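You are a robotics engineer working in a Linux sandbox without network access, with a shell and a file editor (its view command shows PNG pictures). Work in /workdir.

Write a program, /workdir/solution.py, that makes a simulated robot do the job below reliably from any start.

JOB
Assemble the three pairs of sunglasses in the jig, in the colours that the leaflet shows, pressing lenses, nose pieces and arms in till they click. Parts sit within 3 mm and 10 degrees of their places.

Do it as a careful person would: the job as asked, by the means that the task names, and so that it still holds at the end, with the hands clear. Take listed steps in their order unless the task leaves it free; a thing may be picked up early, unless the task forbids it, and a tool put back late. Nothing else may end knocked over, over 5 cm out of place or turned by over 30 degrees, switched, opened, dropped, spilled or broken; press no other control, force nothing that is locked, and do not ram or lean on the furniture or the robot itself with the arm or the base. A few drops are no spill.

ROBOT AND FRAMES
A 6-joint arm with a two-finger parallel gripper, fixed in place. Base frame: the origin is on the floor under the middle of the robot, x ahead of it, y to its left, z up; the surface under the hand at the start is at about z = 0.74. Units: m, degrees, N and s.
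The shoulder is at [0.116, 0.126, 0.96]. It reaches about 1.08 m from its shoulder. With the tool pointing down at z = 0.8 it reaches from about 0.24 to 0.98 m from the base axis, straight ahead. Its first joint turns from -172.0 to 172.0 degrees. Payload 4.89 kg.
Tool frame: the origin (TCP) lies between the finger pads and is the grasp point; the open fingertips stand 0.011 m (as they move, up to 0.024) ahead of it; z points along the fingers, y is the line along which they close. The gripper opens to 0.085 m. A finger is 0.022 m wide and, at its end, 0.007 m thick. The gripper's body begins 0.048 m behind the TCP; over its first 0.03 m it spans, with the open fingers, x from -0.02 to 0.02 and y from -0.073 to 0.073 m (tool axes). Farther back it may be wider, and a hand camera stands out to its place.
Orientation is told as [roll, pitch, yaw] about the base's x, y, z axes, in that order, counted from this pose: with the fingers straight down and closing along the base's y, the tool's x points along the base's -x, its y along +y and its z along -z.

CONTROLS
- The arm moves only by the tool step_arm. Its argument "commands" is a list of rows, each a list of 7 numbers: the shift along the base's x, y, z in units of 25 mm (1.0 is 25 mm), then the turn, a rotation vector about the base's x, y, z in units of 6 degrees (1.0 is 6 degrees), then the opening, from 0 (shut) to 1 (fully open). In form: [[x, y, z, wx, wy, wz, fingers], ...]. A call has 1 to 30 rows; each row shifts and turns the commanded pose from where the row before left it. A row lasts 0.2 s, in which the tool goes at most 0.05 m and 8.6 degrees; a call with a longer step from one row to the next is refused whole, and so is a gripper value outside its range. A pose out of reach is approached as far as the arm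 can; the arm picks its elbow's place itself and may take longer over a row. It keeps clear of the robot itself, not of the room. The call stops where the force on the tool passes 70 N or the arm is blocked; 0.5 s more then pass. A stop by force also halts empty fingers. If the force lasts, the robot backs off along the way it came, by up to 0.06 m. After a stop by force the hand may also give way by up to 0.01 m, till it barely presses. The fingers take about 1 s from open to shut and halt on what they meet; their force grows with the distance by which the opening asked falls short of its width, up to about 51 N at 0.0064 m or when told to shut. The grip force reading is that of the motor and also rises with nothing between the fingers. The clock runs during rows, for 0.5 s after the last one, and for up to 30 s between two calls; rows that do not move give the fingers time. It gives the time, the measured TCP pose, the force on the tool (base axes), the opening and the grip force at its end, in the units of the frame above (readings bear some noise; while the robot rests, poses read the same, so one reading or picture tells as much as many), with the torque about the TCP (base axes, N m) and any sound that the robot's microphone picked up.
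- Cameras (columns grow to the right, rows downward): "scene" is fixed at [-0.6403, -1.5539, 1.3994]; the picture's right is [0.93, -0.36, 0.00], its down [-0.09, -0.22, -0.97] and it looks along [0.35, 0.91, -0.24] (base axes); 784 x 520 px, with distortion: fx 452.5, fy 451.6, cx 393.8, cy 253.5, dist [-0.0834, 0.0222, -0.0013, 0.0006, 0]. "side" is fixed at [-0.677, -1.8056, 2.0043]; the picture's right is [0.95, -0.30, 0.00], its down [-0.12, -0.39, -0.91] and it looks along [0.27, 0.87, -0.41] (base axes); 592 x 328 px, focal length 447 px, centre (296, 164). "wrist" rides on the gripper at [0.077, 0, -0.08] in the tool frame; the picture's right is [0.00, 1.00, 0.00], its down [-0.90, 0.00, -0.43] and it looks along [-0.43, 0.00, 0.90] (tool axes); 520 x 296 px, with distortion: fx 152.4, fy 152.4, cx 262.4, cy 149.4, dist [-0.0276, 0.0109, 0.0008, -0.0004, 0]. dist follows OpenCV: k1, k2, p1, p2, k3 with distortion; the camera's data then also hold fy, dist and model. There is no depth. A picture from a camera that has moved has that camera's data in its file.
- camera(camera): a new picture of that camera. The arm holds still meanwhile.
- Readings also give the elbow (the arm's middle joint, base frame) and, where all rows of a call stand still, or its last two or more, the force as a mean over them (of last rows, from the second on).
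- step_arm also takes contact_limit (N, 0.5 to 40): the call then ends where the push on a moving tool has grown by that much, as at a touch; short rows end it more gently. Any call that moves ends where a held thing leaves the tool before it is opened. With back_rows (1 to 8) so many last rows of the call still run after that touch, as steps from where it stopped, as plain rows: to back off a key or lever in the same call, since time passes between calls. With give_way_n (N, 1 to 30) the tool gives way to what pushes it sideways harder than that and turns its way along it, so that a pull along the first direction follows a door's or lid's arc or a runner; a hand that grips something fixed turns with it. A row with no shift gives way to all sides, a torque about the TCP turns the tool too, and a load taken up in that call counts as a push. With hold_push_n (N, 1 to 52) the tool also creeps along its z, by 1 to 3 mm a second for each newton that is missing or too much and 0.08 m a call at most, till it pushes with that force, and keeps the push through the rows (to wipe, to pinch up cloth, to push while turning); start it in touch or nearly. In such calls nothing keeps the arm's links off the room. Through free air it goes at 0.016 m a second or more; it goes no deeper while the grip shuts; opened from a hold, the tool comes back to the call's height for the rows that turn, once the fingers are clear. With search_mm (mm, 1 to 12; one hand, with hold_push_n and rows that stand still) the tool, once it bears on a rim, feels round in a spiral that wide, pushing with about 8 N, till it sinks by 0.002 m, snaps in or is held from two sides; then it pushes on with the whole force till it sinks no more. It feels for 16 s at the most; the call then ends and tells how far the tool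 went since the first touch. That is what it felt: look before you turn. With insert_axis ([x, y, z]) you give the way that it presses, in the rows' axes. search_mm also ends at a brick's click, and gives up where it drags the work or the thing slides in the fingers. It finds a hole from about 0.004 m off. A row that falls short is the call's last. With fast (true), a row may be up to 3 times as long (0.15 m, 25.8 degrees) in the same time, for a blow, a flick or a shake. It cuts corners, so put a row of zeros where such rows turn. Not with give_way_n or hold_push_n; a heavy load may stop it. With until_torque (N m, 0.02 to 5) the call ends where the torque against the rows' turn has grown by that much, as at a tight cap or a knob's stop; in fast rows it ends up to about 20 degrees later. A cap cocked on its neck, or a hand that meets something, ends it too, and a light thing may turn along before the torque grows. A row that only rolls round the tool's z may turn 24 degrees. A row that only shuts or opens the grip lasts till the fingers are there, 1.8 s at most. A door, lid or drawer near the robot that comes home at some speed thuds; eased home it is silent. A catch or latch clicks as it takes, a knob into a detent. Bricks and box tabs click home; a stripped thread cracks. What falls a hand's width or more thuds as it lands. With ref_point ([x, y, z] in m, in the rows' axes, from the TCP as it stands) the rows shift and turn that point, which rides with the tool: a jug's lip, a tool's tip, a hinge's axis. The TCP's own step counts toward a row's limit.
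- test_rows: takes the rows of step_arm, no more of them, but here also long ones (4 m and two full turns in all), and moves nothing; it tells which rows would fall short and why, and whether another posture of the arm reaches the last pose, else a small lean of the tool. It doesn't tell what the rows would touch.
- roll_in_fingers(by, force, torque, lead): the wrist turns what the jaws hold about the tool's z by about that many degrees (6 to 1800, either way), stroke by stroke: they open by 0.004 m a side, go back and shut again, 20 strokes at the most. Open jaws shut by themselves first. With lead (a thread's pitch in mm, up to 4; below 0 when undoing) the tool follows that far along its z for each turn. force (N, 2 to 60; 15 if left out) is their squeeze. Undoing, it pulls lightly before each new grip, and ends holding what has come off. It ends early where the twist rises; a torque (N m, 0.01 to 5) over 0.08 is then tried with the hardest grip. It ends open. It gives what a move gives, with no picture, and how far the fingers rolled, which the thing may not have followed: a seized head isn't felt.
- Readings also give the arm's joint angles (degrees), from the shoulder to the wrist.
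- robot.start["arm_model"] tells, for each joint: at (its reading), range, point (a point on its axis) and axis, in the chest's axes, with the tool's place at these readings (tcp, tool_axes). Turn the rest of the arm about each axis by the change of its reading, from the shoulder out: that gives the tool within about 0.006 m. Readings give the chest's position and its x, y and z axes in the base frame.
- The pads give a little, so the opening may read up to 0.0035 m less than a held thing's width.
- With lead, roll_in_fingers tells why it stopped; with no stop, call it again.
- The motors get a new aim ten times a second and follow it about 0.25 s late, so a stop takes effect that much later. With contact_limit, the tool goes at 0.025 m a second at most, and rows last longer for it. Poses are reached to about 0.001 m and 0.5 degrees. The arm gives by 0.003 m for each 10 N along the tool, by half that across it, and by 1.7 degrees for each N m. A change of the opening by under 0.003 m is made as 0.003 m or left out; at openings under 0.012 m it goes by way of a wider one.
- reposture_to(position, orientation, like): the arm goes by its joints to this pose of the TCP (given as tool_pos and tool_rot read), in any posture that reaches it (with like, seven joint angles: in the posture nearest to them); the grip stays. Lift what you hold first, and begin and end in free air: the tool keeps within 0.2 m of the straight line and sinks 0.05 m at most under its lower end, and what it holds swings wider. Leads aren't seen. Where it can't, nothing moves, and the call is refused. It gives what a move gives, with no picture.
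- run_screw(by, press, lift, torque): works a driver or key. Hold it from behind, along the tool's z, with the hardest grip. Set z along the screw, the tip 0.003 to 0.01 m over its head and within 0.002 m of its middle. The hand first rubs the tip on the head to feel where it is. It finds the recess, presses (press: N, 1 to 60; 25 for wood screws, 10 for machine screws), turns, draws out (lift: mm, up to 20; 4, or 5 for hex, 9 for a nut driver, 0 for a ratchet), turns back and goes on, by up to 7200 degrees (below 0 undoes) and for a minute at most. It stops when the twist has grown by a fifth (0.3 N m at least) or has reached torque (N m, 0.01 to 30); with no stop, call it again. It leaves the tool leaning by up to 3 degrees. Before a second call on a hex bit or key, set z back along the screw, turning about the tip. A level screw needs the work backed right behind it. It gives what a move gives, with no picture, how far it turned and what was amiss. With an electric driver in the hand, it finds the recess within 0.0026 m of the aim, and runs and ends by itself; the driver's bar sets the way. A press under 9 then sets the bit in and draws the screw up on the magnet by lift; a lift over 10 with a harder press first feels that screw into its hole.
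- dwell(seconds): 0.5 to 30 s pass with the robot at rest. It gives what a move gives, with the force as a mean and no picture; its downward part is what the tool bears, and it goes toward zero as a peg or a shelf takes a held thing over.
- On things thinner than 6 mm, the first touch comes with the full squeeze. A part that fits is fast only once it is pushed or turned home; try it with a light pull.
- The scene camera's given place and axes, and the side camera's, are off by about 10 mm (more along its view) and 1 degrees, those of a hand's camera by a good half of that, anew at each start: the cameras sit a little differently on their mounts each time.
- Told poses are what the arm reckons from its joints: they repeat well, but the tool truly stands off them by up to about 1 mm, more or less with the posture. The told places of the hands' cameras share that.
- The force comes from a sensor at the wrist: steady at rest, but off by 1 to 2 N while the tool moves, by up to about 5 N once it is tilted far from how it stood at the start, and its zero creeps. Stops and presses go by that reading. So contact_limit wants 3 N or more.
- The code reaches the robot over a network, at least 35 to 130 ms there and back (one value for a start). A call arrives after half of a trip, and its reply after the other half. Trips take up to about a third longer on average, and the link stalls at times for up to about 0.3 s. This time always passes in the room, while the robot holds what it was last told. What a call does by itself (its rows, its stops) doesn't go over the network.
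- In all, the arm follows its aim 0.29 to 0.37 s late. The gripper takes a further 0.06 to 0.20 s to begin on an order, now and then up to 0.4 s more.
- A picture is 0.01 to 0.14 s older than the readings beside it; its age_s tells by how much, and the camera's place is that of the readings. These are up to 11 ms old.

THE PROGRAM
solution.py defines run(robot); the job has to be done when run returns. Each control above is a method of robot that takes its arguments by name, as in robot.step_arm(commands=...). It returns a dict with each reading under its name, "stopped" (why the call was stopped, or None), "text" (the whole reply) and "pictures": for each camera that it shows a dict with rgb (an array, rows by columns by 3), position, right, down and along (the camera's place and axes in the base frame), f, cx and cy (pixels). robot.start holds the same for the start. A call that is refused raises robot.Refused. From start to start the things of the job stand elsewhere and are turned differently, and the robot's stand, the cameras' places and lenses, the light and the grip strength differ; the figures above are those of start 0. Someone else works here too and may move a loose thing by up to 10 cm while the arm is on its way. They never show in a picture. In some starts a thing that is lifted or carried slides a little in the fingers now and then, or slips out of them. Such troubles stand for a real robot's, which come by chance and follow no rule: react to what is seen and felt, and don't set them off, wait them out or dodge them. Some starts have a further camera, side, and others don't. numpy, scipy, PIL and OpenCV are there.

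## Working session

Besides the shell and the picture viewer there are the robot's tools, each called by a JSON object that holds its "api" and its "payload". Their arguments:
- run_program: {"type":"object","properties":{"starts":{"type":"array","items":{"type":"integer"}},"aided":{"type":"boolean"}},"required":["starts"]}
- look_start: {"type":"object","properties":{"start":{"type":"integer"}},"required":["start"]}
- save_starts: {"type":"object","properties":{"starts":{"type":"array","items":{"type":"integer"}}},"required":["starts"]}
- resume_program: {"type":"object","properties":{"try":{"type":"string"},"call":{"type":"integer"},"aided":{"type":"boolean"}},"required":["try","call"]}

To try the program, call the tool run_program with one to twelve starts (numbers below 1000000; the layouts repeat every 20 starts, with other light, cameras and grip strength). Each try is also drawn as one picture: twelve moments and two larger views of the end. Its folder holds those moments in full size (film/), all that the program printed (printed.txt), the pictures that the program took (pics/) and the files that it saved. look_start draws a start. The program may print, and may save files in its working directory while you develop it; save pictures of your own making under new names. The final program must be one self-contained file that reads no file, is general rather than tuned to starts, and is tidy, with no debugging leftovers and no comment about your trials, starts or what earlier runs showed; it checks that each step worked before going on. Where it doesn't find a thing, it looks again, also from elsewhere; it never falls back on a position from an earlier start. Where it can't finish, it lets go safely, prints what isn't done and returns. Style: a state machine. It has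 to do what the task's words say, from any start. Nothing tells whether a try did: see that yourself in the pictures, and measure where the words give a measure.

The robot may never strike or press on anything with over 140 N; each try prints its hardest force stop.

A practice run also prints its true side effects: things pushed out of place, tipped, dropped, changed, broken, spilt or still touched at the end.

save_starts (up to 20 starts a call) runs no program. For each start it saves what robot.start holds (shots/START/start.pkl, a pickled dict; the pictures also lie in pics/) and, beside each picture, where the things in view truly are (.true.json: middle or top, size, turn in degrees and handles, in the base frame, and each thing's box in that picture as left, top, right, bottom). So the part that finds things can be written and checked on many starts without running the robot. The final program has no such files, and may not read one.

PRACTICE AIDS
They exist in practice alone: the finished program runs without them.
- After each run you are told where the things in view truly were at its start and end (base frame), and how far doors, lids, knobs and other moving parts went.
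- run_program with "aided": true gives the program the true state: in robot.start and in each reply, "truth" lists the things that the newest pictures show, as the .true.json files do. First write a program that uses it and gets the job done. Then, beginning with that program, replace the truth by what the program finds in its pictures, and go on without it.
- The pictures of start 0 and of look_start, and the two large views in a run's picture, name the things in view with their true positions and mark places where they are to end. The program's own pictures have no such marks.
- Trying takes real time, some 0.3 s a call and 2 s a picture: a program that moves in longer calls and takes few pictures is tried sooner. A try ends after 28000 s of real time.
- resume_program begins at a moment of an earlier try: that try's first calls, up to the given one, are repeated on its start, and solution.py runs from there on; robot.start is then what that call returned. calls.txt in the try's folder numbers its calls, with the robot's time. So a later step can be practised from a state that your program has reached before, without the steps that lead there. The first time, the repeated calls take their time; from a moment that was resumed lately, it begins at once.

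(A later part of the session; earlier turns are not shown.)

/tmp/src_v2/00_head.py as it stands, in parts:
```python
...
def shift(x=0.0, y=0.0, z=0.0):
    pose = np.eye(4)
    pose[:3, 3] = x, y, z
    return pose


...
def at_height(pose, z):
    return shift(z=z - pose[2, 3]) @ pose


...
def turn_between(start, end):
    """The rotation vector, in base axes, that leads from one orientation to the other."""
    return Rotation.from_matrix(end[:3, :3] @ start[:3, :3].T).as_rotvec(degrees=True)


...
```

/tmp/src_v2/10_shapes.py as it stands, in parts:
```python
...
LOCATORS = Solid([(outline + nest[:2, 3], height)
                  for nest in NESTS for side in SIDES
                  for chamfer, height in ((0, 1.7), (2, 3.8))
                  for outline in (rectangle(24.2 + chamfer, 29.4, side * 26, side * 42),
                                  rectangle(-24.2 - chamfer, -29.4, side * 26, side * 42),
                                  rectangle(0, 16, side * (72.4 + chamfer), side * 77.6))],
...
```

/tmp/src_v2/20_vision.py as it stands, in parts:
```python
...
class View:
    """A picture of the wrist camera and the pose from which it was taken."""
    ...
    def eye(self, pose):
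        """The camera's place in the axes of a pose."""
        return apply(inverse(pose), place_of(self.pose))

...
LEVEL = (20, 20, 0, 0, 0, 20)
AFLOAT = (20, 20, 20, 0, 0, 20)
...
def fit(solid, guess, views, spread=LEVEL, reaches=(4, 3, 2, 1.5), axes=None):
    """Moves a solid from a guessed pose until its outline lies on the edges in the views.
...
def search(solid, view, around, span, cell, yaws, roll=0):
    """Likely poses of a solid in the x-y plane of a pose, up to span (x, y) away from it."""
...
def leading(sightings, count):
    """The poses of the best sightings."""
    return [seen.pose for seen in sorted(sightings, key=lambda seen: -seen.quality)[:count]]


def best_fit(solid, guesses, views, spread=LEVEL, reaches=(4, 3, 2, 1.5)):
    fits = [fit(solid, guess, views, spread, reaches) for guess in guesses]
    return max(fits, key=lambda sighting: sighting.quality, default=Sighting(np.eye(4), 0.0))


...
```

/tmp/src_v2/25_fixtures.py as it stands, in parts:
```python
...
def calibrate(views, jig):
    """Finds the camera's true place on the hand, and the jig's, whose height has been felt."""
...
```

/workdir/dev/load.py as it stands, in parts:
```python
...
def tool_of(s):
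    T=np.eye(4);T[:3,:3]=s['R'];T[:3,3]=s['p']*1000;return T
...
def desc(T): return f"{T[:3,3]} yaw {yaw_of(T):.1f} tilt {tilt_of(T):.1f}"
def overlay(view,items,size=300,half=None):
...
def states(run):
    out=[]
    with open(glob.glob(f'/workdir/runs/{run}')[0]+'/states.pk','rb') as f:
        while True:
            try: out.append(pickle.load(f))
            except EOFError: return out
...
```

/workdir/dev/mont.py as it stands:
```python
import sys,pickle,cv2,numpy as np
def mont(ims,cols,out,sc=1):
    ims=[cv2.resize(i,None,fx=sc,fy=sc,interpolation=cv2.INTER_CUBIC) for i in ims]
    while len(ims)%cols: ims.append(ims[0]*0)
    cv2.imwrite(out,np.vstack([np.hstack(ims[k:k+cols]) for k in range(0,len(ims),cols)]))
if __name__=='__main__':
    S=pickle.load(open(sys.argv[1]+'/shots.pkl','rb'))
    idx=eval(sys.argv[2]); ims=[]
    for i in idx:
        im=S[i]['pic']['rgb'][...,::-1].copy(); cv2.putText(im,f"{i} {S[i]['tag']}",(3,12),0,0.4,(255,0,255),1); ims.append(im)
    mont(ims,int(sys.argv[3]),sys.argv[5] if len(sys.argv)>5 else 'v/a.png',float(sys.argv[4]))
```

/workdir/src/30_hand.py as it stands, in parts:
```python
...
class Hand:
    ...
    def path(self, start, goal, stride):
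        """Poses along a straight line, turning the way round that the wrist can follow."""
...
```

{"api": "run_program", "payload": {"starts": [66,69,70,71,72,73], "aided": true}}

```text
start 66: the program ran to its end; ended at 2254 s after 1414 calls; force stops 1, the hardest at 70 N; side effects: none; picture: runs/051_start66/film.png
truly, at the start (base frame, m): black frame middle [0.655, 0.101, 0.747], turned -124.0 degrees; red frame middle [0.511, 0.16, 0.747], turned 112.0 degrees; white frame middle [0.719, 0.293, 0.747], turned 77.0 degrees; green lens middle [0.543, -0.314, 0.756], turned -85.0 degrees; green lens middle [0.607, -0.399, 0.763], turned -100.0 degrees; brown lens middle [0.515, -0.388, 0.763], turned -90.0 degrees; brown lens middle [0.685, -0.313, 0.763], turned -98.0 degrees; blue lens middle [0.6, -0.323, 0.763], turned -90.0 degrees; blue lens middle [0.686, -0.391, 0.763], turned -87.0 degrees; nose piece middle [0.65, 0.263, 0.745], turned -170.0 degrees; nose piece middle [0.581, 0.268, 0.745], turned 55.0 degrees; black arm middle [0.66, -0.511, 0.814], turned 0.0 degrees; black arm middle [0.54, -0.511, 0.814], turned 0.0 degrees; red arm middle [0.5, -0.511, 0.814], turned 0.0 degrees; red arm middle [0.62, -0.511, 0.814], turned 0.0 degrees; white arm middle [0.58, -0.511, 0.814], turned 0.0 degrees
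truly, at the end (base frame, m): black frame middle [0.69, -0.12, 0.757], turned -89.0 degrees; red frame middle [0.605, -0.121, 0.757], turned -89.0 degrees; white frame middle [0.52, -0.121, 0.757], turned -90.0 degrees; green lens middle [0.689, -0.086, 0.754], turned -90.0 degrees; green lens middle [0.69, -0.154, 0.754], turned -89.0 degrees; brown lens middle [0.604, -0.087, 0.754], turned -89.0 degrees; brown lens middle [0.606, -0.155, 0.754], turned -89.0 degrees; blue lens middle [0.52, -0.155, 0.754], turned -90.0 degrees; blue lens middle [0.52, -0.087, 0.754], turned -89.0 degrees; nose piece middle [0.608, -0.121, 0.76], turned -88.0 degrees; nose piece middle [0.523, -0.121, 0.76], turned -91.0 degrees; nose piece middle [0.693, -0.12, 0.76], turned -89.0 degrees; black arm middle [0.691, -0.187, 0.823], turned -89.0 degrees; black arm middle [0.689, -0.054, 0.823], turned -89.0 degrees; red arm middle [0.604, -0.054, 0.823], turned -89.0 degrees; red arm middle [0.606, -0.188, 0.823], turned -89.0 degrees
339s align white frame of pair 1: DROPPED
514s align blue lens of pair 1: DROPPED
664s align blue lens of pair 1: DROPPED
709s align brown lens of pair 2: DROPPED
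750s pick blue lens of pair 1: a move was stopped: stopped in row 2: the held thing left the tool; th
1370s gauge red arm of pair 2: DROPPED
1689s gauge red arm of pair 2: DROPPED
red arm of pair 2: there is no room to grip it
red arm of pair 2: there is no room to grip it
red arm of pair 2: there is no room to grip it
red arm of pair 2: there is no room to grip it
red arm of pair 2: there is no room to grip it
red arm of pair 2: there is no room to grip it
2064s set_aside red arm of pair 2: a move was stopped: stopped in row 4: the held thing left the tool; th
All three pairs are assembled.

start 69: the program ran to its end; ended at 6337 s after 3454 calls; force stops 1, the hardest at 70 N; side effects: none; picture: runs/051_start69/film.png
truly, at the start (base frame, m): black frame middle [0.583, -0.102, 0.747], turned -106.0 degrees; red frame middle [0.757, 0.082, 0.747], turned -71.0 degrees; white frame middle [0.704, 0.303, 0.747], turned -169.0 degrees; green lens middle [0.666, -0.315, 0.763], turned -100.0 degrees; green lens middle [0.75, -0.388, 0.763], turned -90.0 degrees; brown lens middle [0.671, -0.392, 0.763], turned -84.0 degrees; brown lens middle [0.835, -0.323, 0.763], turned -90.0 degrees; blue lens middle [0.75, -0.323, 0.763], turned -90.0 degrees; blue lens middle [0.835, -0.388, 0.763], turned -90.0 degrees; nose piece middle [0.662, 0.015, 0.745], turned 64.0 degrees; nose piece middle [0.621, 0.155, 0.745], turned 158.0 degrees; nose piece middle [0.79, 0.241, 0.745], turned -77.0 degrees; black arm middle [0.81, -0.511, 0.814], turned 0.0 degrees; black arm middle [0.69, -0.511, 0.814], turned 0.0 degrees; red arm middle [0.65, -0.511, 0.814], turned 0.0 degrees; red arm middle [0.77, -0.511, 0.814], turned 0.0 degrees
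truly, at the end (base frame, m): black frame middle [0.84, -0.12, 0.757], turned -91.0 degrees; red frame middle [0.755, -0.12, 0.757], turned -90.0 degrees; white frame middle [0.67, -0.121, 0.757], turned -90.0 degrees; green lens middle [0.84, -0.154, 0.754], turned -92.0 degrees; green lens middle [0.841, -0.086, 0.754], turned -89.0 degrees; brown lens middle [0.755, -0.086, 0.754], turned -90.0 degrees; brown lens middle [0.755, -0.154, 0.754], turned -91.0 degrees; blue lens middle [0.67, -0.087, 0.754], turned -91.0 degrees; blue lens middle [0.67, -0.155, 0.754], turned -90.0 degrees; nose piece middle [0.843, -0.12, 0.76], turned -89.0 degrees; nose piece middle [0.758, -0.12, 0.76], turned -89.0 degrees; black arm middle [0.839, -0.187, 0.823], turned -91.0 degrees; black arm middle [0.841, -0.053, 0.823], turned -90.0 degrees; red arm middle [0.755, -0.054, 0.823], turned -90.0 degrees; red arm middle [0.755, -0.187, 0.823], turned -90.0 degrees; white arm middle [0.669, -0.054, 0.823], turned -89.0 degrees
344s align white frame of pair 1: DROPPED
435s align green lens of pair 3: DROPPED
710s align blue lens of pair 1: DROPPED
938s align blue lens of pair 1: DROPPED
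1233s align nose piece of pair 1: DROPPED
nose piece of pair 1: it is not to be found
2268s locate nose piece of pair 1: it is no longer where it was
2457s locate nose piece of pair 1: it is no longer where it was
nose piece of pair 1: there is no room to grip it
2646s locate nose piece of pair 1: it is no longer where it was
nose piece of pair 1: there is no room to grip it
2836s locate nose piece of pair 1: it is no longer where it was
3152s locate nose piece of pair 1: it is no longer where it was
3936s locate nose piece of pair 1: it is no longer where it was
4529s locate nose piece of pair 1: it is no longer where it was
nose piece of pair 1: it is not to be found
5556s gauge red arm of pair 2: DROPPED
5826s gauge white arm of pair 1: DROPPED
6151s gauge white arm of pair 1: DROPPED
Not done: nose piece of pair 1

start 70: the program ran to its end; ended at 2299 s after 1382 calls; force stops 1, the hardest at 70 N; side effects: none; picture: runs/051_start70/film.png
truly, at the start (base frame, m): black frame middle [0.77, 0.223, 0.747], turned -179.0 degrees; red frame middle [0.54, 0.039, 0.747], turned -150.0 degrees; white frame middle [0.714, 0.069, 0.747], turned 175.0 degrees; green lens middle [0.557, -0.364, 0.763], turned -84.0 degrees; green lens middle [0.655, -0.442, 0.763], turned -89.0 degrees; brown lens middle [0.595, -0.448, 0.749], turned -98.0 degrees; brown lens middle [0.735, -0.372, 0.763], turned -90.0 degrees; blue lens middle [0.649, -0.374, 0.763], turned -95.0 degrees; blue lens middle [0.735, -0.437, 0.763], turned -90.0 degrees; nose piece middle [0.612, 0.213, 0.745], turned -114.0 degrees; nose piece middle [0.462, 0.211, 0.745], turned -8.0 degrees; nose piece middle [0.515, 0.146, 0.745], turned 45.0 degrees; black arm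 middle [0.71, -0.561, 0.814], turned 0.0 degrees; black arm middle [0.59, -0.561, 0.814], turned 0.0 degrees; red arm middle [0.55, -0.561, 0.814], turned 0.0 degrees; red arm middle [0.67, -0.561, 0.814], turned 0.0 degrees
truly, at the end (base frame, m): black frame middle [0.74, -0.17, 0.757], turned -90.0 degrees; red frame middle [0.654, -0.171, 0.757], turned -90.0 degrees; white frame middle [0.57, -0.17, 0.757], turned -90.0 degrees; green lens middle [0.739, -0.204, 0.754], turned -92.0 degrees; green lens middle [0.74, -0.136, 0.754], turned -91.0 degrees; brown lens middle [0.654, -0.205, 0.754], turned -88.0 degrees; brown lens middle [0.654, -0.137, 0.754], turned -89.0 degrees; blue lens middle [0.57, -0.136, 0.754], turned -89.0 degrees; blue lens middle [0.57, -0.204, 0.754], turned -91.0 degrees; nose piece middle [0.742, -0.17, 0.76], turned -91.0 degrees; nose piece middle [0.573, -0.17, 0.76], turned -90.0 degrees; nose piece middle [0.657, -0.171, 0.76], turned -90.0 degrees; black arm middle [0.739, -0.237, 0.823], turned -90.0 degrees; black arm middle [0.74, -0.104, 0.823], turned -90.0 degrees; red arm middle [0.654, -0.104, 0.823], turned -90.0 degrees; red arm middle [0.654, -0.237, 0.823], turned -90.0 degrees
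336s align red frame of pair 2: DROPPED
389s pick red frame of pair 2: the fingers missed it
570s align brown lens of pair 2: DROPPED
1006s align nose piece of pair 3: DROPPED
1226s align nose piece of pair 1: DROPPED
1343s pick red arm of pair 2: it slipped out of the fingers
1493s gauge black arm of pair 3: DROPPED
1760s gauge red arm of pair 2: DROPPED
1994s gauge black arm of pair 3: DROPPED
All three pairs are assembled.

start 71: the program ran to its end; ended at 2140 s after 1276 calls; force stops 0; side effects: none; picture: runs/051_start71/film.png
truly, at the start (base frame, m): black frame middle [0.563, 0.101, 0.747], turned 165.0 degrees; red frame middle [0.552, 0.269, 0.747], turned -53.0 degrees; white frame middle [0.737, -0.027, 0.747], turned -161.0 degrees; green lens middle [0.515, -0.373, 0.763], turned -90.0 degrees; green lens middle [0.6, -0.437, 0.763], turned -90.0 degrees; brown lens middle [0.511, -0.444, 0.763], turned -93.0 degrees; brown lens middle [0.68, -0.362, 0.763], turned -84.0 degrees; blue lens middle [0.619, -0.361, 0.758], turned -85.0 degrees; blue lens middle [0.678, -0.445, 0.763], turned -91.0 degrees; nose piece middle [0.492, 0.021, 0.745], turned 149.0 degrees; nose piece middle [0.422, -0.099, 0.745], turned 65.0 degrees; black arm middle [0.66, -0.561, 0.814], turned 0.0 degrees; black arm middle [0.54, -0.561, 0.814], turned 0.0 degrees; red arm middle [0.5, -0.561, 0.814], turned 0.0 degrees; red arm middle [0.62, -0.561, 0.814], turned 0.0 degrees; white arm middle [0.58, -0.561, 0.814], turned 0.0 degrees
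truly, at the end (base frame, m): black frame middle [0.69, -0.17, 0.757], turned -91.0 degrees; red frame middle [0.605, -0.171, 0.757], turned -90.0 degrees; white frame middle [0.52, -0.17, 0.757], turned -90.0 degrees; green lens middle [0.691, -0.136, 0.754], turned -91.0 degrees; green lens middle [0.689, -0.204, 0.754], turned -91.0 degrees; brown lens middle [0.605, -0.205, 0.754], turned -90.0 degrees; brown lens middle [0.605, -0.137, 0.754], turned -90.0 degrees; blue lens middle [0.519, -0.204, 0.754], turned -90.0 degrees; blue lens middle [0.52, -0.136, 0.754], turned -93.0 degrees; nose piece middle [0.693, -0.17, 0.76], turned -90.0 degrees; nose piece middle [0.608, -0.17, 0.76], turned -92.0 degrees; nose piece middle [0.522, -0.17, 0.76], turned -90.0 degrees; black arm middle [0.689, -0.237, 0.823], turned -89.0 degrees; black arm middle [0.691, -0.103, 0.823], turned -91.0 degrees; red arm middle [0.605, -0.104, 0.823], turned -89.0 degrees; red arm middle [0.605, -0.237, 0.823], turned -90.0 degrees
317s align black frame of pair 3: DROPPED
420s align red frame of pair 2: DROPPED
681s align green lens of pair 3: DROPPED
733s align brown lens of pair 2: DROPPED
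781s pick brown lens of pair 2: the fingers missed it
1147s align nose piece of pair 3: DROPPED
1466s align nose piece of pair 1: DROPPED
1709s gauge black arm of pair 3: DROPPED
All three pairs are assembled.

start 72: the program ran to its end; ended at 6943 s after 4746 calls; force stops 0; side effects: ws black arm1 is still touched; picture: runs/051_start72/film.png
truly, at the start (base frame, m): black frame middle [0.744, 0.279, 0.747], turned 94.0 degrees; red frame middle [0.613, 0.208, 0.747], turned -54.0 degrees; white frame middle [0.905, 0.173, 0.747], turned -161.0 degrees; green lens middle [0.61, -0.317, 0.763], turned -93.0 degrees; green lens middle [0.7, -0.388, 0.763], turned -90.0 degrees; brown lens middle [0.617, -0.394, 0.763], turned -94.0 degrees; brown lens middle [0.785, -0.323, 0.763], turned -90.0 degrees; blue lens middle [0.7, -0.323, 0.763], turned -90.0 degrees; blue lens middle [0.778, -0.399, 0.763], turned -86.0 degrees; nose piece middle [0.619, 0.018, 0.745], turned -92.0 degrees; nose piece middle [0.721, 0.025, 0.745], turned -152.0 degrees; black arm middle [0.76, -0.511, 0.814], turned 0.0 degrees; black arm middle [0.64, -0.511, 0.814], turned 0.0 degrees; red arm middle [0.6, -0.511, 0.814], turned 0.0 degrees; red arm middle [0.72, -0.511, 0.814], turned 0.0 degrees; white arm middle [0.68, -0.511, 0.814], turned 0.0 degrees
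truly, at the end (base frame, m): black frame middle [0.79, -0.12, 0.757], turned -90.0 degrees; red frame middle [0.612, 0.205, 0.747], turned -54.0 degrees; white frame middle [0.897, 0.164, 0.747], turned -154.0 degrees; green lens middle [0.617, -0.322, 0.763], turned -88.0 degrees; green lens middle [0.79, -0.086, 0.754], turned -88.0 degrees; brown lens middle [0.617, -0.394, 0.763], turned -94.0 degrees; brown lens middle [0.785, -0.323, 0.763], turned -90.0 degrees; blue lens middle [0.7, -0.32, 0.763], turned -90.0 degrees; blue lens middle [0.778, -0.399, 0.763], turned -86.0 degrees; nose piece middle [0.619, 0.018, 0.745], turned -92.0 degrees; nose piece middle [0.793, -0.12, 0.76], turned -90.0 degrees; nose piece middle [0.721, 0.025, 0.745], turned -152.0 degrees; black arm middle [0.76, -0.511, 0.814], turned 0.0 degrees; black arm middle [0.789, -0.05, 0.831], turned -88.0 degrees; red arm middle [0.6, -0.511, 0.814], turned 0.0 degrees; red arm middle [0.72, -0.511, 0.814], turned 0.0 degrees
 fingers met something on the way in
3468s locate white frame of pair 1: it is no longer where it was
3516s pick white frame of pair 1: the fingers met something on the way in
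3538s pick white frame of pair 1: the fingers met something on the way in
3561s pick white frame of pair 1: the fingers met something on the way in
3585s pick white frame of pair 1: the fingers met something on the way in
3607s pick white frame of pair 1: the fingers met something on the way in
3621s locate white frame of pair 1: it is no longer where it was
3669s pick white frame of pair 1: the fingers met something on the way in
3693s pick red frame of pair 2: the fingers met something on the way in
3716s pick red frame of pair 2: the fingers met something on the way in
3741s pick red frame of pair 2: the fingers met something on the way in
3762s pick red frame of pair 2: the fingers met something on the way in
3786s pick red frame of pair 2: the fingers met something on the way in
3799s locate red frame of pair 2: it is no longer where it was
4114s pick red frame of pair 2: the fingers met something on the way in
4128s locate red frame of pair 2: it is no longer where it was
4239s pick red frame of pair 2: the fingers met something on the way in
4250s locate red frame of pair 2: it is no longer where it was
red frame of pair 2: it is not to be found
4876s pick red frame of pair 2: the fingers met something on the way in
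4899s pick red frame of pair 2: the fingers met something on the way in
4926s pick red frame of pair 2: the fingers met something on the way in
4955s pick white frame of pair 1: the fingers met something on the way in
4986s align white frame of pair 1: DROPPED
5028s pick white frame of pair 1: the fingers met something on the way in
5077s locate green lens of pair 3: it is no longer where it was
5148s locate green lens of pair 3: it is no longer where it was
5220s locate green lens of pair 3: it is no longer where it was
5392s locate green lens of pair 3: it is no longer where it was
5521s locate green lens of pair 3: it is no longer where it was
5591s locate green lens of pair 3: it is no longer where it was
5782s locate green lens of pair 3: it is no longer where it was
5854s locate green lens of pair 3: it is no longer where it was
5917s locate green lens of pair 3: it is no longer where it was
5967s locate green lens of pair 3: it is no longer where it was
green lens of pair 3: it is not to be found
6943s set_in black arm of pair 3: it doesn't go into its seat

start 73: the program ran to its end; ended at 3011 s after 1713 calls; force stops 0; side effects: none; picture: runs/051_start73/film.png
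truly, at the start (base frame, m): black frame middle [0.56, 0.198, 0.747], turned -172.0 degrees; red frame middle [0.519, -0.016, 0.747], turned 58.0 degrees; white frame middle [0.801, 0.153, 0.747], turned -20.0 degrees; green lens middle [0.565, -0.323, 0.763], turned -90.0 degrees; green lens middle [0.651, -0.395, 0.763], turned -92.0 degrees; brown lens middle [0.555, -0.397, 0.763], turned -87.0 degrees; brown lens middle [0.735, -0.323, 0.763], turned -90.0 degrees; blue lens middle [0.65, -0.323, 0.763], turned -90.0 degrees; blue lens middle [0.734, -0.401, 0.763], turned -90.0 degrees; nose piece middle [0.8, 0.297, 0.745], turned -92.0 degrees; nose piece middle [0.565, 0.353, 0.745], turned -101.0 degrees; nose piece middle [0.63, 0.292, 0.745], turned 157.0 degrees; black arm middle [0.71, -0.511, 0.814], turned 0.0 degrees; black arm middle [0.59, -0.511, 0.814], turned 0.0 degrees; red arm middle [0.55, -0.511, 0.814], turned 0.0 degrees; red arm middle [0.67, -0.511, 0.814], turned 0.0 degrees
truly, at the end (base frame, m): black frame middle [0.74, -0.121, 0.757], turned -90.0 degrees; red frame middle [0.655, -0.121, 0.757], turned -90.0 degrees; white frame middle [0.569, -0.121, 0.757], turned -90.0 degrees; green lens middle [0.74, -0.087, 0.754], turned -91.0 degrees; green lens middle [0.739, -0.155, 0.754], turned -93.0 degrees; brown lens middle [0.655, -0.155, 0.754], turned -92.0 degrees; brown lens middle [0.654, -0.087, 0.754], turned -90.0 degrees; blue lens middle [0.57, -0.087, 0.754], turned -89.0 degrees; blue lens middle [0.569, -0.155, 0.754], turned -90.0 degrees; nose piece middle [0.742, -0.121, 0.76], turned -90.0 degrees; nose piece middle [0.657, -0.121, 0.76], turned -85.0 degrees; nose piece middle [0.572, -0.121, 0.76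], turned -89.0 degrees; black arm middle [0.739, -0.188, 0.823], turned -91.0 degrees; black arm middle [0.74, -0.054, 0.823], turned -89.0 degrees; red arm middle [0.654, -0.054, 0.823], turned -89.0 degrees; red arm middle [0.655, -0.188, 0.823], turned -89.0 degrees
300s align black frame of pair 3: DROPPED
557s align green lens of pair 3: DROPPED
608s set_aside green lens of pair 3: it can't be set down
659s align brown lens of pair 2: DROPPED
773s align blue lens of pair 1: DROPPED
1161s align nose piece of pair 3: DROPPED
1332s align nose piece of pair 2: DROPPED
1574s set_aside nose piece of pair 1: a move was stopped: stopped in row 12: the held thing left the tool; t
1688s align nose piece of pair 1: DROPPED
1784s pick nose piece of pair 1: it slipped out of the fingers
1922s pick nose piece of pair 1: it slipped out of the fingers
2279s gauge red arm of pair 2: DROPPED
2502s gauge black arm of pair 3: DROPPED
black arm of pair 3: there is no room to grip it
black arm of pair 3: there is no room to grip it
black arm of pair 3: there is no room to grip it
black arm of pair 3: there is no room to grip it
black arm of pair 3: there is no room to grip it
black arm of pair 3: there is no room to grip it
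black arm of pair 3: there is no room to grip it
black arm of pair 3: there is no room to grip it
2837s pick black arm of pair 3: the fingers missed it
All three pairs are assembled.
```

```bash
cd /workdir; head -75 runs/051_start72/log.txt | cut -c1-170; grep -m3 -A8 "pick .* frame" runs/051_start72/log.txt | cut -c1-170; for r in runs/0[345]*; do [ -f $r/log.txt ] && grep -m1 -A4 "calibrate" $r/log.txt | grep feel | sed "s|^|$r|" | cut -c1-100; done
```

```text
[0s c0] survey 
[3s c3] calibrate 
   grip 0.0 -> 0.0 30.7N [ 672.2 -113.2  810.2] y0.3 t0.1 [ 0.5 -0.4  0. ]
   feel True [ 670.8 -112.8  774.1] y0.3 t0.1 [0.3 0.  0.3] 
   SETBACK the jig doesn't show clearly
[37s c22] recover 
[39s c23] survey 
[42s c26] calibrate 
   grip 0.0 -> 0.0 32.6N [ 672.5 -113.5  811.4] y0.2 t0.2 [ 0.6 -0.2 -0.2]
   feel True [ 671.1 -113.8  774.1] y0.2 t0.2 [ 0.3 -0.4 -0.2] 
[77s c45] take_stock 
   look #22 arm [ 706.  -497.3  850.2] 130 
      red [4.9 2.  1.4] q0.98 [ 606.1 -498.2  745.2] y147.0 t87.8 | true-est [-3.4 -0.3  1.2] y0.0 t2 
      black [2.1 2.4 1.7] q0.94 [ 645.7 -497.9  745.2] y140.6 t87.3 | true-est [-2.7 -0.9  1.1] y0.0 t2 
      white [8.2 7.5 5.8] q0.81 [ 686.4 -496.6  745.2] y136.1 t86.5 | true-est [-2.9 -1.9  1.2] y0.0 t2 
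      black [2.2 2.5 1.7] q0.77 [ 766.5 -496.8  745.2] y135.6 t85.5 | true-est [-2.7 -1.   1.3] y0.0 t2 
      red [6.3 2.5 2.1] q0.70 [ 726.7 -496.7  745.2] y127.2 t85.9 | true-est [-2.6 -2.5  1.1] y0.0 t2 
      white [7.6 8.7 6.6] q0.54 [ 806.  -496.5  745.2] y81.8 t88.3 | true-est [-4.  -6.4  0.5] y0.0 t2
   look #24 arm [ 722.6 -508.4  812.8] 24 
      red [6.1 2.5 2. ] q0.74 [ 726.4 -496.6  745.2] y129.2 t85.3 | true-est [-2.2 -1.9  1.2] y0.0 t2
   look #26 arm [ 804.  -504.5  813.5] 24 
      white [7.  7.4 5.4] q0.65 [ 805.9 -496.4  745.2] y67.2 t88.1 | true-est [-3.7 -7.1  0.4] y0.0 t2
   look #28 lens [ 704.4 -354.3  762.2] 130 
      blue [1.9 3.5 6.6] q0.84 [ 777.  -396.5  762.4] y-91.6 t34.0 | true-est [ 1.  -2.5  0.6] y-86.0 t35 
      brown [5.5 3.3 1.3] q0.83 [ 619.6 -392.3  763.5] y87.3 t0.0 | true-est [-2.6 -1.7 -0.5] y-94.0 t0 
      green [2.2 4.6 2.6] q0.81 [ 699.2 -385.9  763.5] y90.0 t0.0 | true-est [ 0.8 -2.1 -0.5] y-90.0 t0 
      blue [1.6 4.1 9.2] q0.74 [ 698.4 -322.5  760.1] y-91.5 t13.3 | true-est [ 1.6 -0.5  2.9] y-90.0 t0 
      brown [5.1 3.1 1.4] q0.68 [ 782.7 -321.1  761.1] y90.9 t3.3 | true-est [ 2.3 -1.9  1.9] y-90.0 t0 
      green [2.2 4.1 2.2] q0.64 [ 610.1 -317.   758.8] y94.6 t8.5 | true-est [-0.1 -0.   4.2] y-93.0 t0
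   look #31 lens [ 782.7 -321.1  761.1] 24 
      brown [5.2 2.9 0.7] q0.68 [ 783.3 -322.7  761.1] y91.6 t3.3 | true-est [ 1.7 -0.3  1.9] y-90.0 t0
   look #34 lens [ 610.1 -317.   758.8] 24 
      green [1.7 3.  1.8] q0.60 [ 608.3 -316.3  758.8] y86.6 t8.5 | true-est [ 1.7 -0.7  4.2] y-93.0 t0
   look #35 frame [702.3  80.  740.2] 130 
      red [8.9 2.1 2.3] q0.77 [613.2 203.2 740.2] y-53.7 t0.0 | true-est [-0.2  4.8  0.3] y-54.0 t0
   look #38 frame [613.2 203.2 742.5] 24
   look #39 frame [702.3  80.  740.2] 130 
      red [5.6 1.7 1.6] q0.81 [613.  206.3 740.2] y-53.7 t0.0 | true-est [0.  1.7 0.3] y-54.0 t0
   look #42 frame [613.  206.3 742.5] 24
   look #43 frame [702.3  80.  740.2] 130 
      red [8.5 2.3 2.4] q0.71 [613.9 201.5 740.2] y-53.3 t0.0 | true-est [-0.9  6.5  0.3] y-54.0 t0
   look #46 frame [613.9 201.5 742.5] 24
   look #47 frame [722.1 100.2 740.2] 130 
      red [8.5 2.1 2.3] q0.77 [614.  203.1 740.2] y-53.4 t0.0 | true-est [-1.   4.9  0.3] y-54.0 t0
   look #50 frame [614.  203.1 742.5] 24
   look #51 frame [552.1  98.7 740.2] 130 
      red [6.4 1.5 1.5] q0.94 [611.8 206.5 740.2] y-53.5 t0.0 | true-est [1.2 1.5 0.3] y-54.0 t0
   look #54 frame [611.8 206.5 742.5] 24
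   look #55 frame [723.7 -79.8 740.2] 130
   look #56 frame [892.1 101.7 740.2] 130 
      white [10.2  9.8  9. ] q0.87 [905.2 171.2 740.2] y-159.9 t0.0 | true-est [-0.2  1.8  0.3] y-161.0 t0
   look #59 frame [905.2 171.2 742.5] 24
   look #60 frame [720.5 280.2 740.2] 130 
      black [1.  0.9 0.8] q0.88 [743.1 278.4 740.2] y94.6 t0.0 | true-est [0.9 0.6 0.3] y94.0 t0
   look #63 frame [743.1 278.4 742.5] 24
   look #64 frame [553.7 -81.3 740.2] 130
   look #65 frame [893.7 -78.3 740.2] 130
   look #66 frame [550.5 278.7 740.2] 130 
      red [6.  1.3 1.4] q0.92 [612.6 208.7 740.2] y-53.3 t0.0 | true-est [ 0.4 -0.7  0.3] y-54.0 t0
   look #69 frame [612.6 208.7 742.5] 24
   look #70 frame [890.5 281.7 740.2] 130 
      white [9.1 8.8 7.9] q0.71 [906.1 175.  740.2] y19.0 t0.0 | true-est [-1.1 -2.   0.3] y-161.0 t0
   look #73 frame [906.1 175.  742.5] 24
   look #74 frame [1012.1  102.7  740.2] 130 
      white [10.4 10.1  9.3] q0.67 [905.8 169.5 740.2] y-159.8 t0.0 | true-est [-0.8  3.5  0.3] y-161.0 t0
   look #77 frame [905.8 169.5 742.5] 24
   look #78 frame [ 725.3 -259.8  740.2] 130
   look #79 frame [1010.5  282.7  740.2] 130
   look #80 frame [ 555.3 -261.3  740.2] 130
   look #81 frame [718.9 460.2 740.2] 130
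   look #82 frame [ 895.2 -258.3  740.2] 130
   look #83 frame [548.9 458.7 740.2] 130
   look #84 frame [888.9 461.7 740.2] 130
   look #85 frame [1008.9  462.7  740.2] 130
   look #86 frame [ 726.8 -439.8  740.2] 130
[3341s c2213] pick black frame of pair 3
   fit pick frame #733 q0.90 [743.9 278.4 737. ] y94.0 t1.0 d[ 1.5 -0.7  0. ] r[ 0.   0.  -1.1] | true-est [0.2 0.5 3.5] y94.0 t0
   feel True [734.  277.4 769.6] y18.9 t1.1 [ 1.2 -0.2 -0.4] miss [-54.8 396.2  -4.5]
   SETBACK the fingers met something on the way in
[3352s c2218] recover black frame of pair 3
[3355s c2220] choose black frame of pair 3
[3355s c2220] locate black frame of pair 3
   look #736 frame [743.9 278.4 739.3] 24 
      black [1.2 1.1 1. ] q0.58 [741.9 276.8 740.2] y95.0 t0.0 | true-est [2.1 2.2 0.3] y94.0 t0
--
[3366s c2229] pick black frame of pair 3
   fit pick frame #737 q0.63 [745.2 277.5 740.2] y94.7 t0.0 d[3.4 0.7 0. ] r[ 0.   0.  -0.3] | true-est [-1.2  1.5  0.3] y94.0 t0
   feel False [735.7 275.7 769.8] y95.1 t0.1 [ 0.9  0.2 -0.2] miss [-53.3 394.9  -4.3]
   grip 0.0 -> 4.0 37.6N [735.7 275.7 769.8] y94.9 t0.2 [ 1.2 -0.1 -0.1]
[3379s c2236] gauge black frame of pair 3
   fit sight_held frame #738 q0.55 [747.  278.4 768.5] y95.3 t0.3 d[ 1.3  1.  -0. ] r[0.2 0.1 0.6] | true-est [-1.   0.6  0. ] y95.0 t0
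[3379s c2237] align black frame of pair 3
   fit sight_held frame #739 q0.60 [ 789.1 -120.   764.1] y-88.3 t0.2 d[ 0.7  0.3 -0.1] r[-0.3 -0.2  1. ] | true-est [ 0.9 -1.1 -0.6] y-90.0 t0
   fit align loc #739 q0.44 [ 704.1 -120.6  740.2] y0.7 t0.0 d[ 0.1 -0.6  0. ] r[0.  0.  0.2] 
--
[3446s c2287] pick white frame of pair 1
   fit pick frame #752 q0.77 [904.7 171.9 737.3] y-160.4 t0.6 d[-0.8  0.3  0. ] r[-0.   0.  -0.2] | true-est [0.4 1.1 3.2] y-161.0 t0
   feel True [908.4 162.5 769.4] y-40.2 t0.5 [0.7 0.3 0.1] miss [289.5 284.1  -4.7]
   SETBACK the fingers met something on the way in
[3456s c2292] recover white frame of pair 1
[3458s c2294] choose white frame of pair 1
[3458s c2294] locate white frame of pair 1
   look #755 frame [904.7 171.9 739.6] 24
   SETBACK it is no longer where it was
runs/030_start10   feel True [ 608.7 -166.6  773.3] y-0.0 t0.0 [0.2 0.3 0.9] 
runs/030_start11   feel True [ 556.1 -166.8  773.8] y0.3 t0.3 [ 0.8 -0.3  0.6] 
runs/030_start12   feel True [ 659.4 -120.4  773.7] y0.6 t0.2 [ 1.   0.3 -0.1] 
runs/030_start13   feel True [ 604.6 -119.9  774. ] y-0.6 t0.1 [ 1.1 -0.7  0.6] 
runs/030_start8   feel True [558.1 -19.8 773.8] y-0.3 t0.1 [-0.4  0.3  0. ] 
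runs/030_start9   feel True [ 709.8 -120.   773.5] y-0.3 t0.1 [-0.3  0.5  0.6] 
runs/033_start14   feel True [660.5 -26.2 773.5] y0.8 t0.2 [ 0.5  0.2 -0.3] 
runs/033_start15   feel True [563.3 -23.1 773.4] y-0.4 t0.1 [ 0.  -0.4  0.2] 
runs/033_start16   feel True [ 652.9 -114.9  774. ] y-0.2 t0.0 [-0.6 -0.4  0.2] 
runs/033_start17   feel True [ 677.  -160.5  774.1] y-0.1 t0.2 [ 0.  -0.3 -0.1] 
runs/036_start20   feel True [ 654.2 -115.9  773.4] y0.2 t0.2 [ 0.  -0.5  0.3] 
runs/036_start21   feel True [711.4 -67.2 774.3] y-0.1 t0.2 [ 0.1 -0.4  0.8] 
runs/036_start22   feel True [668.4 -74.  773.5] y-0.7 t0.2 [ 0.  -0.2  0.1] 
runs/036_start23   feel True [565.9 -67.3 774. ] y-0.8 t0.0 [ 0.5 -0.3  0.5] 
runs/036_start38   feel True [567.3 -12.3 773.3] y0.2 t0.1 [-0.6  0.2  1. ] 
runs/036_start39   feel True [710.8 -66.3 774.1] y0.4 t0.2 [0.2 0.  0.3] 
runs/037_start26   feel True [ 566.5 -123.3  773.8] y0.2 t0.1 [-0.1 -0.2  0.3] 
runs/037_start27   feel True [604.8 -14.5 774.1] y0.2 t0.2 [-0.1  0.4  0.3] 
runs/037_start28   feel True [571.1 -24.4 773.5] y-0.3 t0.1 [ 0.8  0.3 -0.1] 
runs/037_start29   feel True [ 712.1 -119.5  774.4] y-0.6 t0.1 [0.5 0.1 0.6] 
runs/037_start31   feel True [ 558.  -171.6  774.1] y-0.6 t0.0 [ 0.5 -0.7  0. ] 
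runs/037_start33   feel True [ 611.5 -117.2  773.9] y-0.1 t0.3 [-0.4  1.1  0. ] 
runs/039_start110   feel True [ 611.9 -164.8  774. ] y-0.4 t0.1 [ 0.8 -0.5  0.8] 
runs/039_start115   feel True [556.2 -16.4 773.9] y-0.5 t0.3 [ 0.1 -0.3  1.3] 
runs/040_start115   feel True [556.1 -16.8 773.8] y-0.5 t0.0 [-0.1 -0.1  0.9] 
runs/040_start41   feel True [708.9 -79.7 774.2] y-0.4 t0.1 [-0.3  0.   0.6] 
runs/040_start42   feel True [661.6 -64.4 773.5] y0.1 t0.2 [-0.4 -1.2  0. ] 
runs/040_start43   feel True [557.  -64.6 773.7] y-0.1 t0.1 [-0.1  0.2  0.2] 
runs/040_start46   feel True [ 562.8 -118.2  774.4] y0.4 t0.2 [-0.5 -0.7  0.8] 
runs/040_start47   feel True [613.8 -21.1 774. ] y-0.2 t0.1 [ 0.7 -0.1  0.3] 
runs/049_start110   feel True [ 610.5 -164.4  774. ] y-0.5 t0.2 [ 0.3  0.1 -0.4] 
runs/049_start115   feel True [557.1 -16.6 773.9] y-0.4 t0.1 [ 0.1 -0.2  0.7] 
runs/049_start120   feel True [ 665.2 -112.   773.8] y-0.1 t0.1 [0.7 0.3 1.5] 
runs/049_start121   feel True [702.9 -66.9 774. ] y-0.1 t0.2 [0.6 0.1 0.7] 
runs/049_start122   feel True [676.1 -68.3 774.2] y-0.4 t0.1 [0.5 0.  0.6] 
runs/049_start123   feel True [568.1 -64.9 773.8] y0.9 t0.1 [0.1 0.5 0. ] 
runs/050_start64   feel True [563.9 -72.6 774. ] y0.4 t0.2 [-0.3 -0.8  0.8] 
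runs/050_start65   feel True [ 666.1 -117.5  774.1] y-0.5 t0.1 [0.3 0.2 0.8] 
runs/050_start66   feel True [ 562.2 -115.5  774. ] y0.2 t0.3 [-0.4  0.   0.1] 
runs/050_start67   feel True [606.5 -23.5 774.2] y-1.2 t0.1 [ 0.  -0.2  0.5] 
runs/050_start68   feel True [562.  -20.3 773.8] y0.4 t0.2 [-0.2 -0.1  0.9] 
runs/050_start69   feel True [ 711.  -126.5  773.7] y0.1 t0.0 [ 0.2 -0.2  0.7] 
runs/051_start66   feel True [ 562.1 -114.9  774. ] y0.0 t0.2 [-0.2  0.   0.5] 
runs/051_start69   feel True [ 711.4 -126.4  773.7] y0.2 t0.1 [-0.2 -0.4  0.4] 
runs/051_start70   feel True [ 610.3 -161.1  774.6] y0.2 t0.0 [0.  0.1 0.8] 
runs/051_start71   feel True [ 551.  -166.4  774. ] y-0.9 t0.2 [-0.3  0.  -0.1] 
runs/051_start72   feel True [ 670.8 -112.8  774.1] y0.3 t0.1 [0.3 0.  0.3] 
runs/051_start73   feel True [ 613.6 -122.3  774. ] y0.0 t0.2 [ 0.5 -0.7  1.4] 
```

```bash
cd /workdir && export OMP_NUM_THREADS=1 OPENBLAS_NUM_THREADS=1 PYTHONPATH=$PYTHONPATH:dev:.; cat > dev/cal_set.py <<'E'
from load import *
import os
out=[]
for run in sorted(glob.glob('runs/0*')):
    if not os.path.exists(run+'/shots00.pk') or not os.path.exists(run+'/states.pk'): continue
    S=[]
    with open(run+'/states.pk','rb') as f:
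        for i in range(12):
            try: S.append(pickle.load(f))
            except EOFError: break
    C=[d for d in S if d['state']=='calibrate']
    if not C: continue
    sh=[]
    with open(run+'/shots00.pk','rb') as f:
        for i in range(8*len(C)): sh.append(pickle.load(f))
    for k,d in enumerate(C):
        out.append((run[5:],d['bench']['jig'],[s for s in S if s['state']=='take_stock'][0]['bench']['table'],[(s['pic'],tool_of(s),s['opening']*1000) for s in sh[8*k:8*k+8]]))
pickle.dump(out,open('set/cal.pk','wb')); print(len(out))
E
python dev/cal_set.py; cat > dev/t2.py <<'E'
from load import *
ims=[]
for name,jig,table,A in pickle.load(open('set/cal.pk','rb')):
    if '72' not in name: continue
    views=[View(*a,np.eye(4)) for a in A[1:]]; jig=at_height(jig,table); print(desc(jig))
    for view in views:
        found = [seen for z in (-8, 0, 8) for seen in search(LOCATORS, view, shift(z=z) @ jig, (30, 30), 2.0, [0])]
        s=best_fit(LOCATORS, leading(found, 2), [view], AFLOAT); print(round(s.quality,2),desc(s.pose))
        ims.append(overlay(view,[(LOCATORS,s.pose)],400,150))
    try:
        c,f=calibrate(views,jig); print(c[:3,3],turn_between(np.eye(4),c),desc(f),[round(fit(LOCATORS,f,[v],LEVEL,(1.5,)).quality,2) for v in views],fit(LOCATORS,f,views,LEVEL,(1.5,)).quality)
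    except Setback as e: print(e)
mont(ims[7:],4,'v/a.png',1)
E
python dev/t2.py
```

```text
47
[ 713.1 -113.6  740.2] yaw 0.5 tilt 0.0
0.44 [ 700.76 -129.13  727.84] yaw 0.6 tilt 0.0
0.57 [ 710.78 -128.15  727.61] yaw 0.4 tilt 0.0
0.89 [ 719.27 -114.74  727.19] yaw 0.3 tilt 0.0
0.38 [ 703.46 -117.14  729.73] yaw 0.7 tilt 0.0
0.51 [ 694.62 -117.86  731.71] yaw 0.3 tilt 0.0
0.55 [ 699.33 -110.87  730.67] yaw 0.4 tilt 0.0
0.38 [ 699.55 -113.99  737.99] yaw 0.5 tilt 0.0
the jig doesn't show clearly
[ 712.37 -113.47  740.2 ] yaw 0.2 tilt 0.0
0.49 [ 702.46 -127.54  731.71] yaw 0.3 tilt 0.0
0.59 [ 710.73 -128.44  726.31] yaw 0.3 tilt 0.0
0.89 [ 719.96 -114.28  727.44] yaw 0.5 tilt 0.0
0.46 [ 702.91 -117.75  729.11] yaw 0.2 tilt 0.0
0.49 [ 694.44 -117.59  731.96] yaw 0.4 tilt 0.0
0.55 [ 699.4  -110.72  730.51] yaw 0.4 tilt 0.0
0.47 [ 704.14 -110.62  731.45] yaw 0.7 tilt 0.0
[ -8.19  -6.49 -15.16] [-1.72  0.54 -0.15] [ 704.02 -119.98  740.2 ] yaw 0.5 tilt 0.0 [np.float64(0.45), np.float64(0.58), np.float64(0.63), np.float64(0.66), np.float64(0.43), np.float64(0.52), np.float64(0.6)] 0.5356063593632139
```

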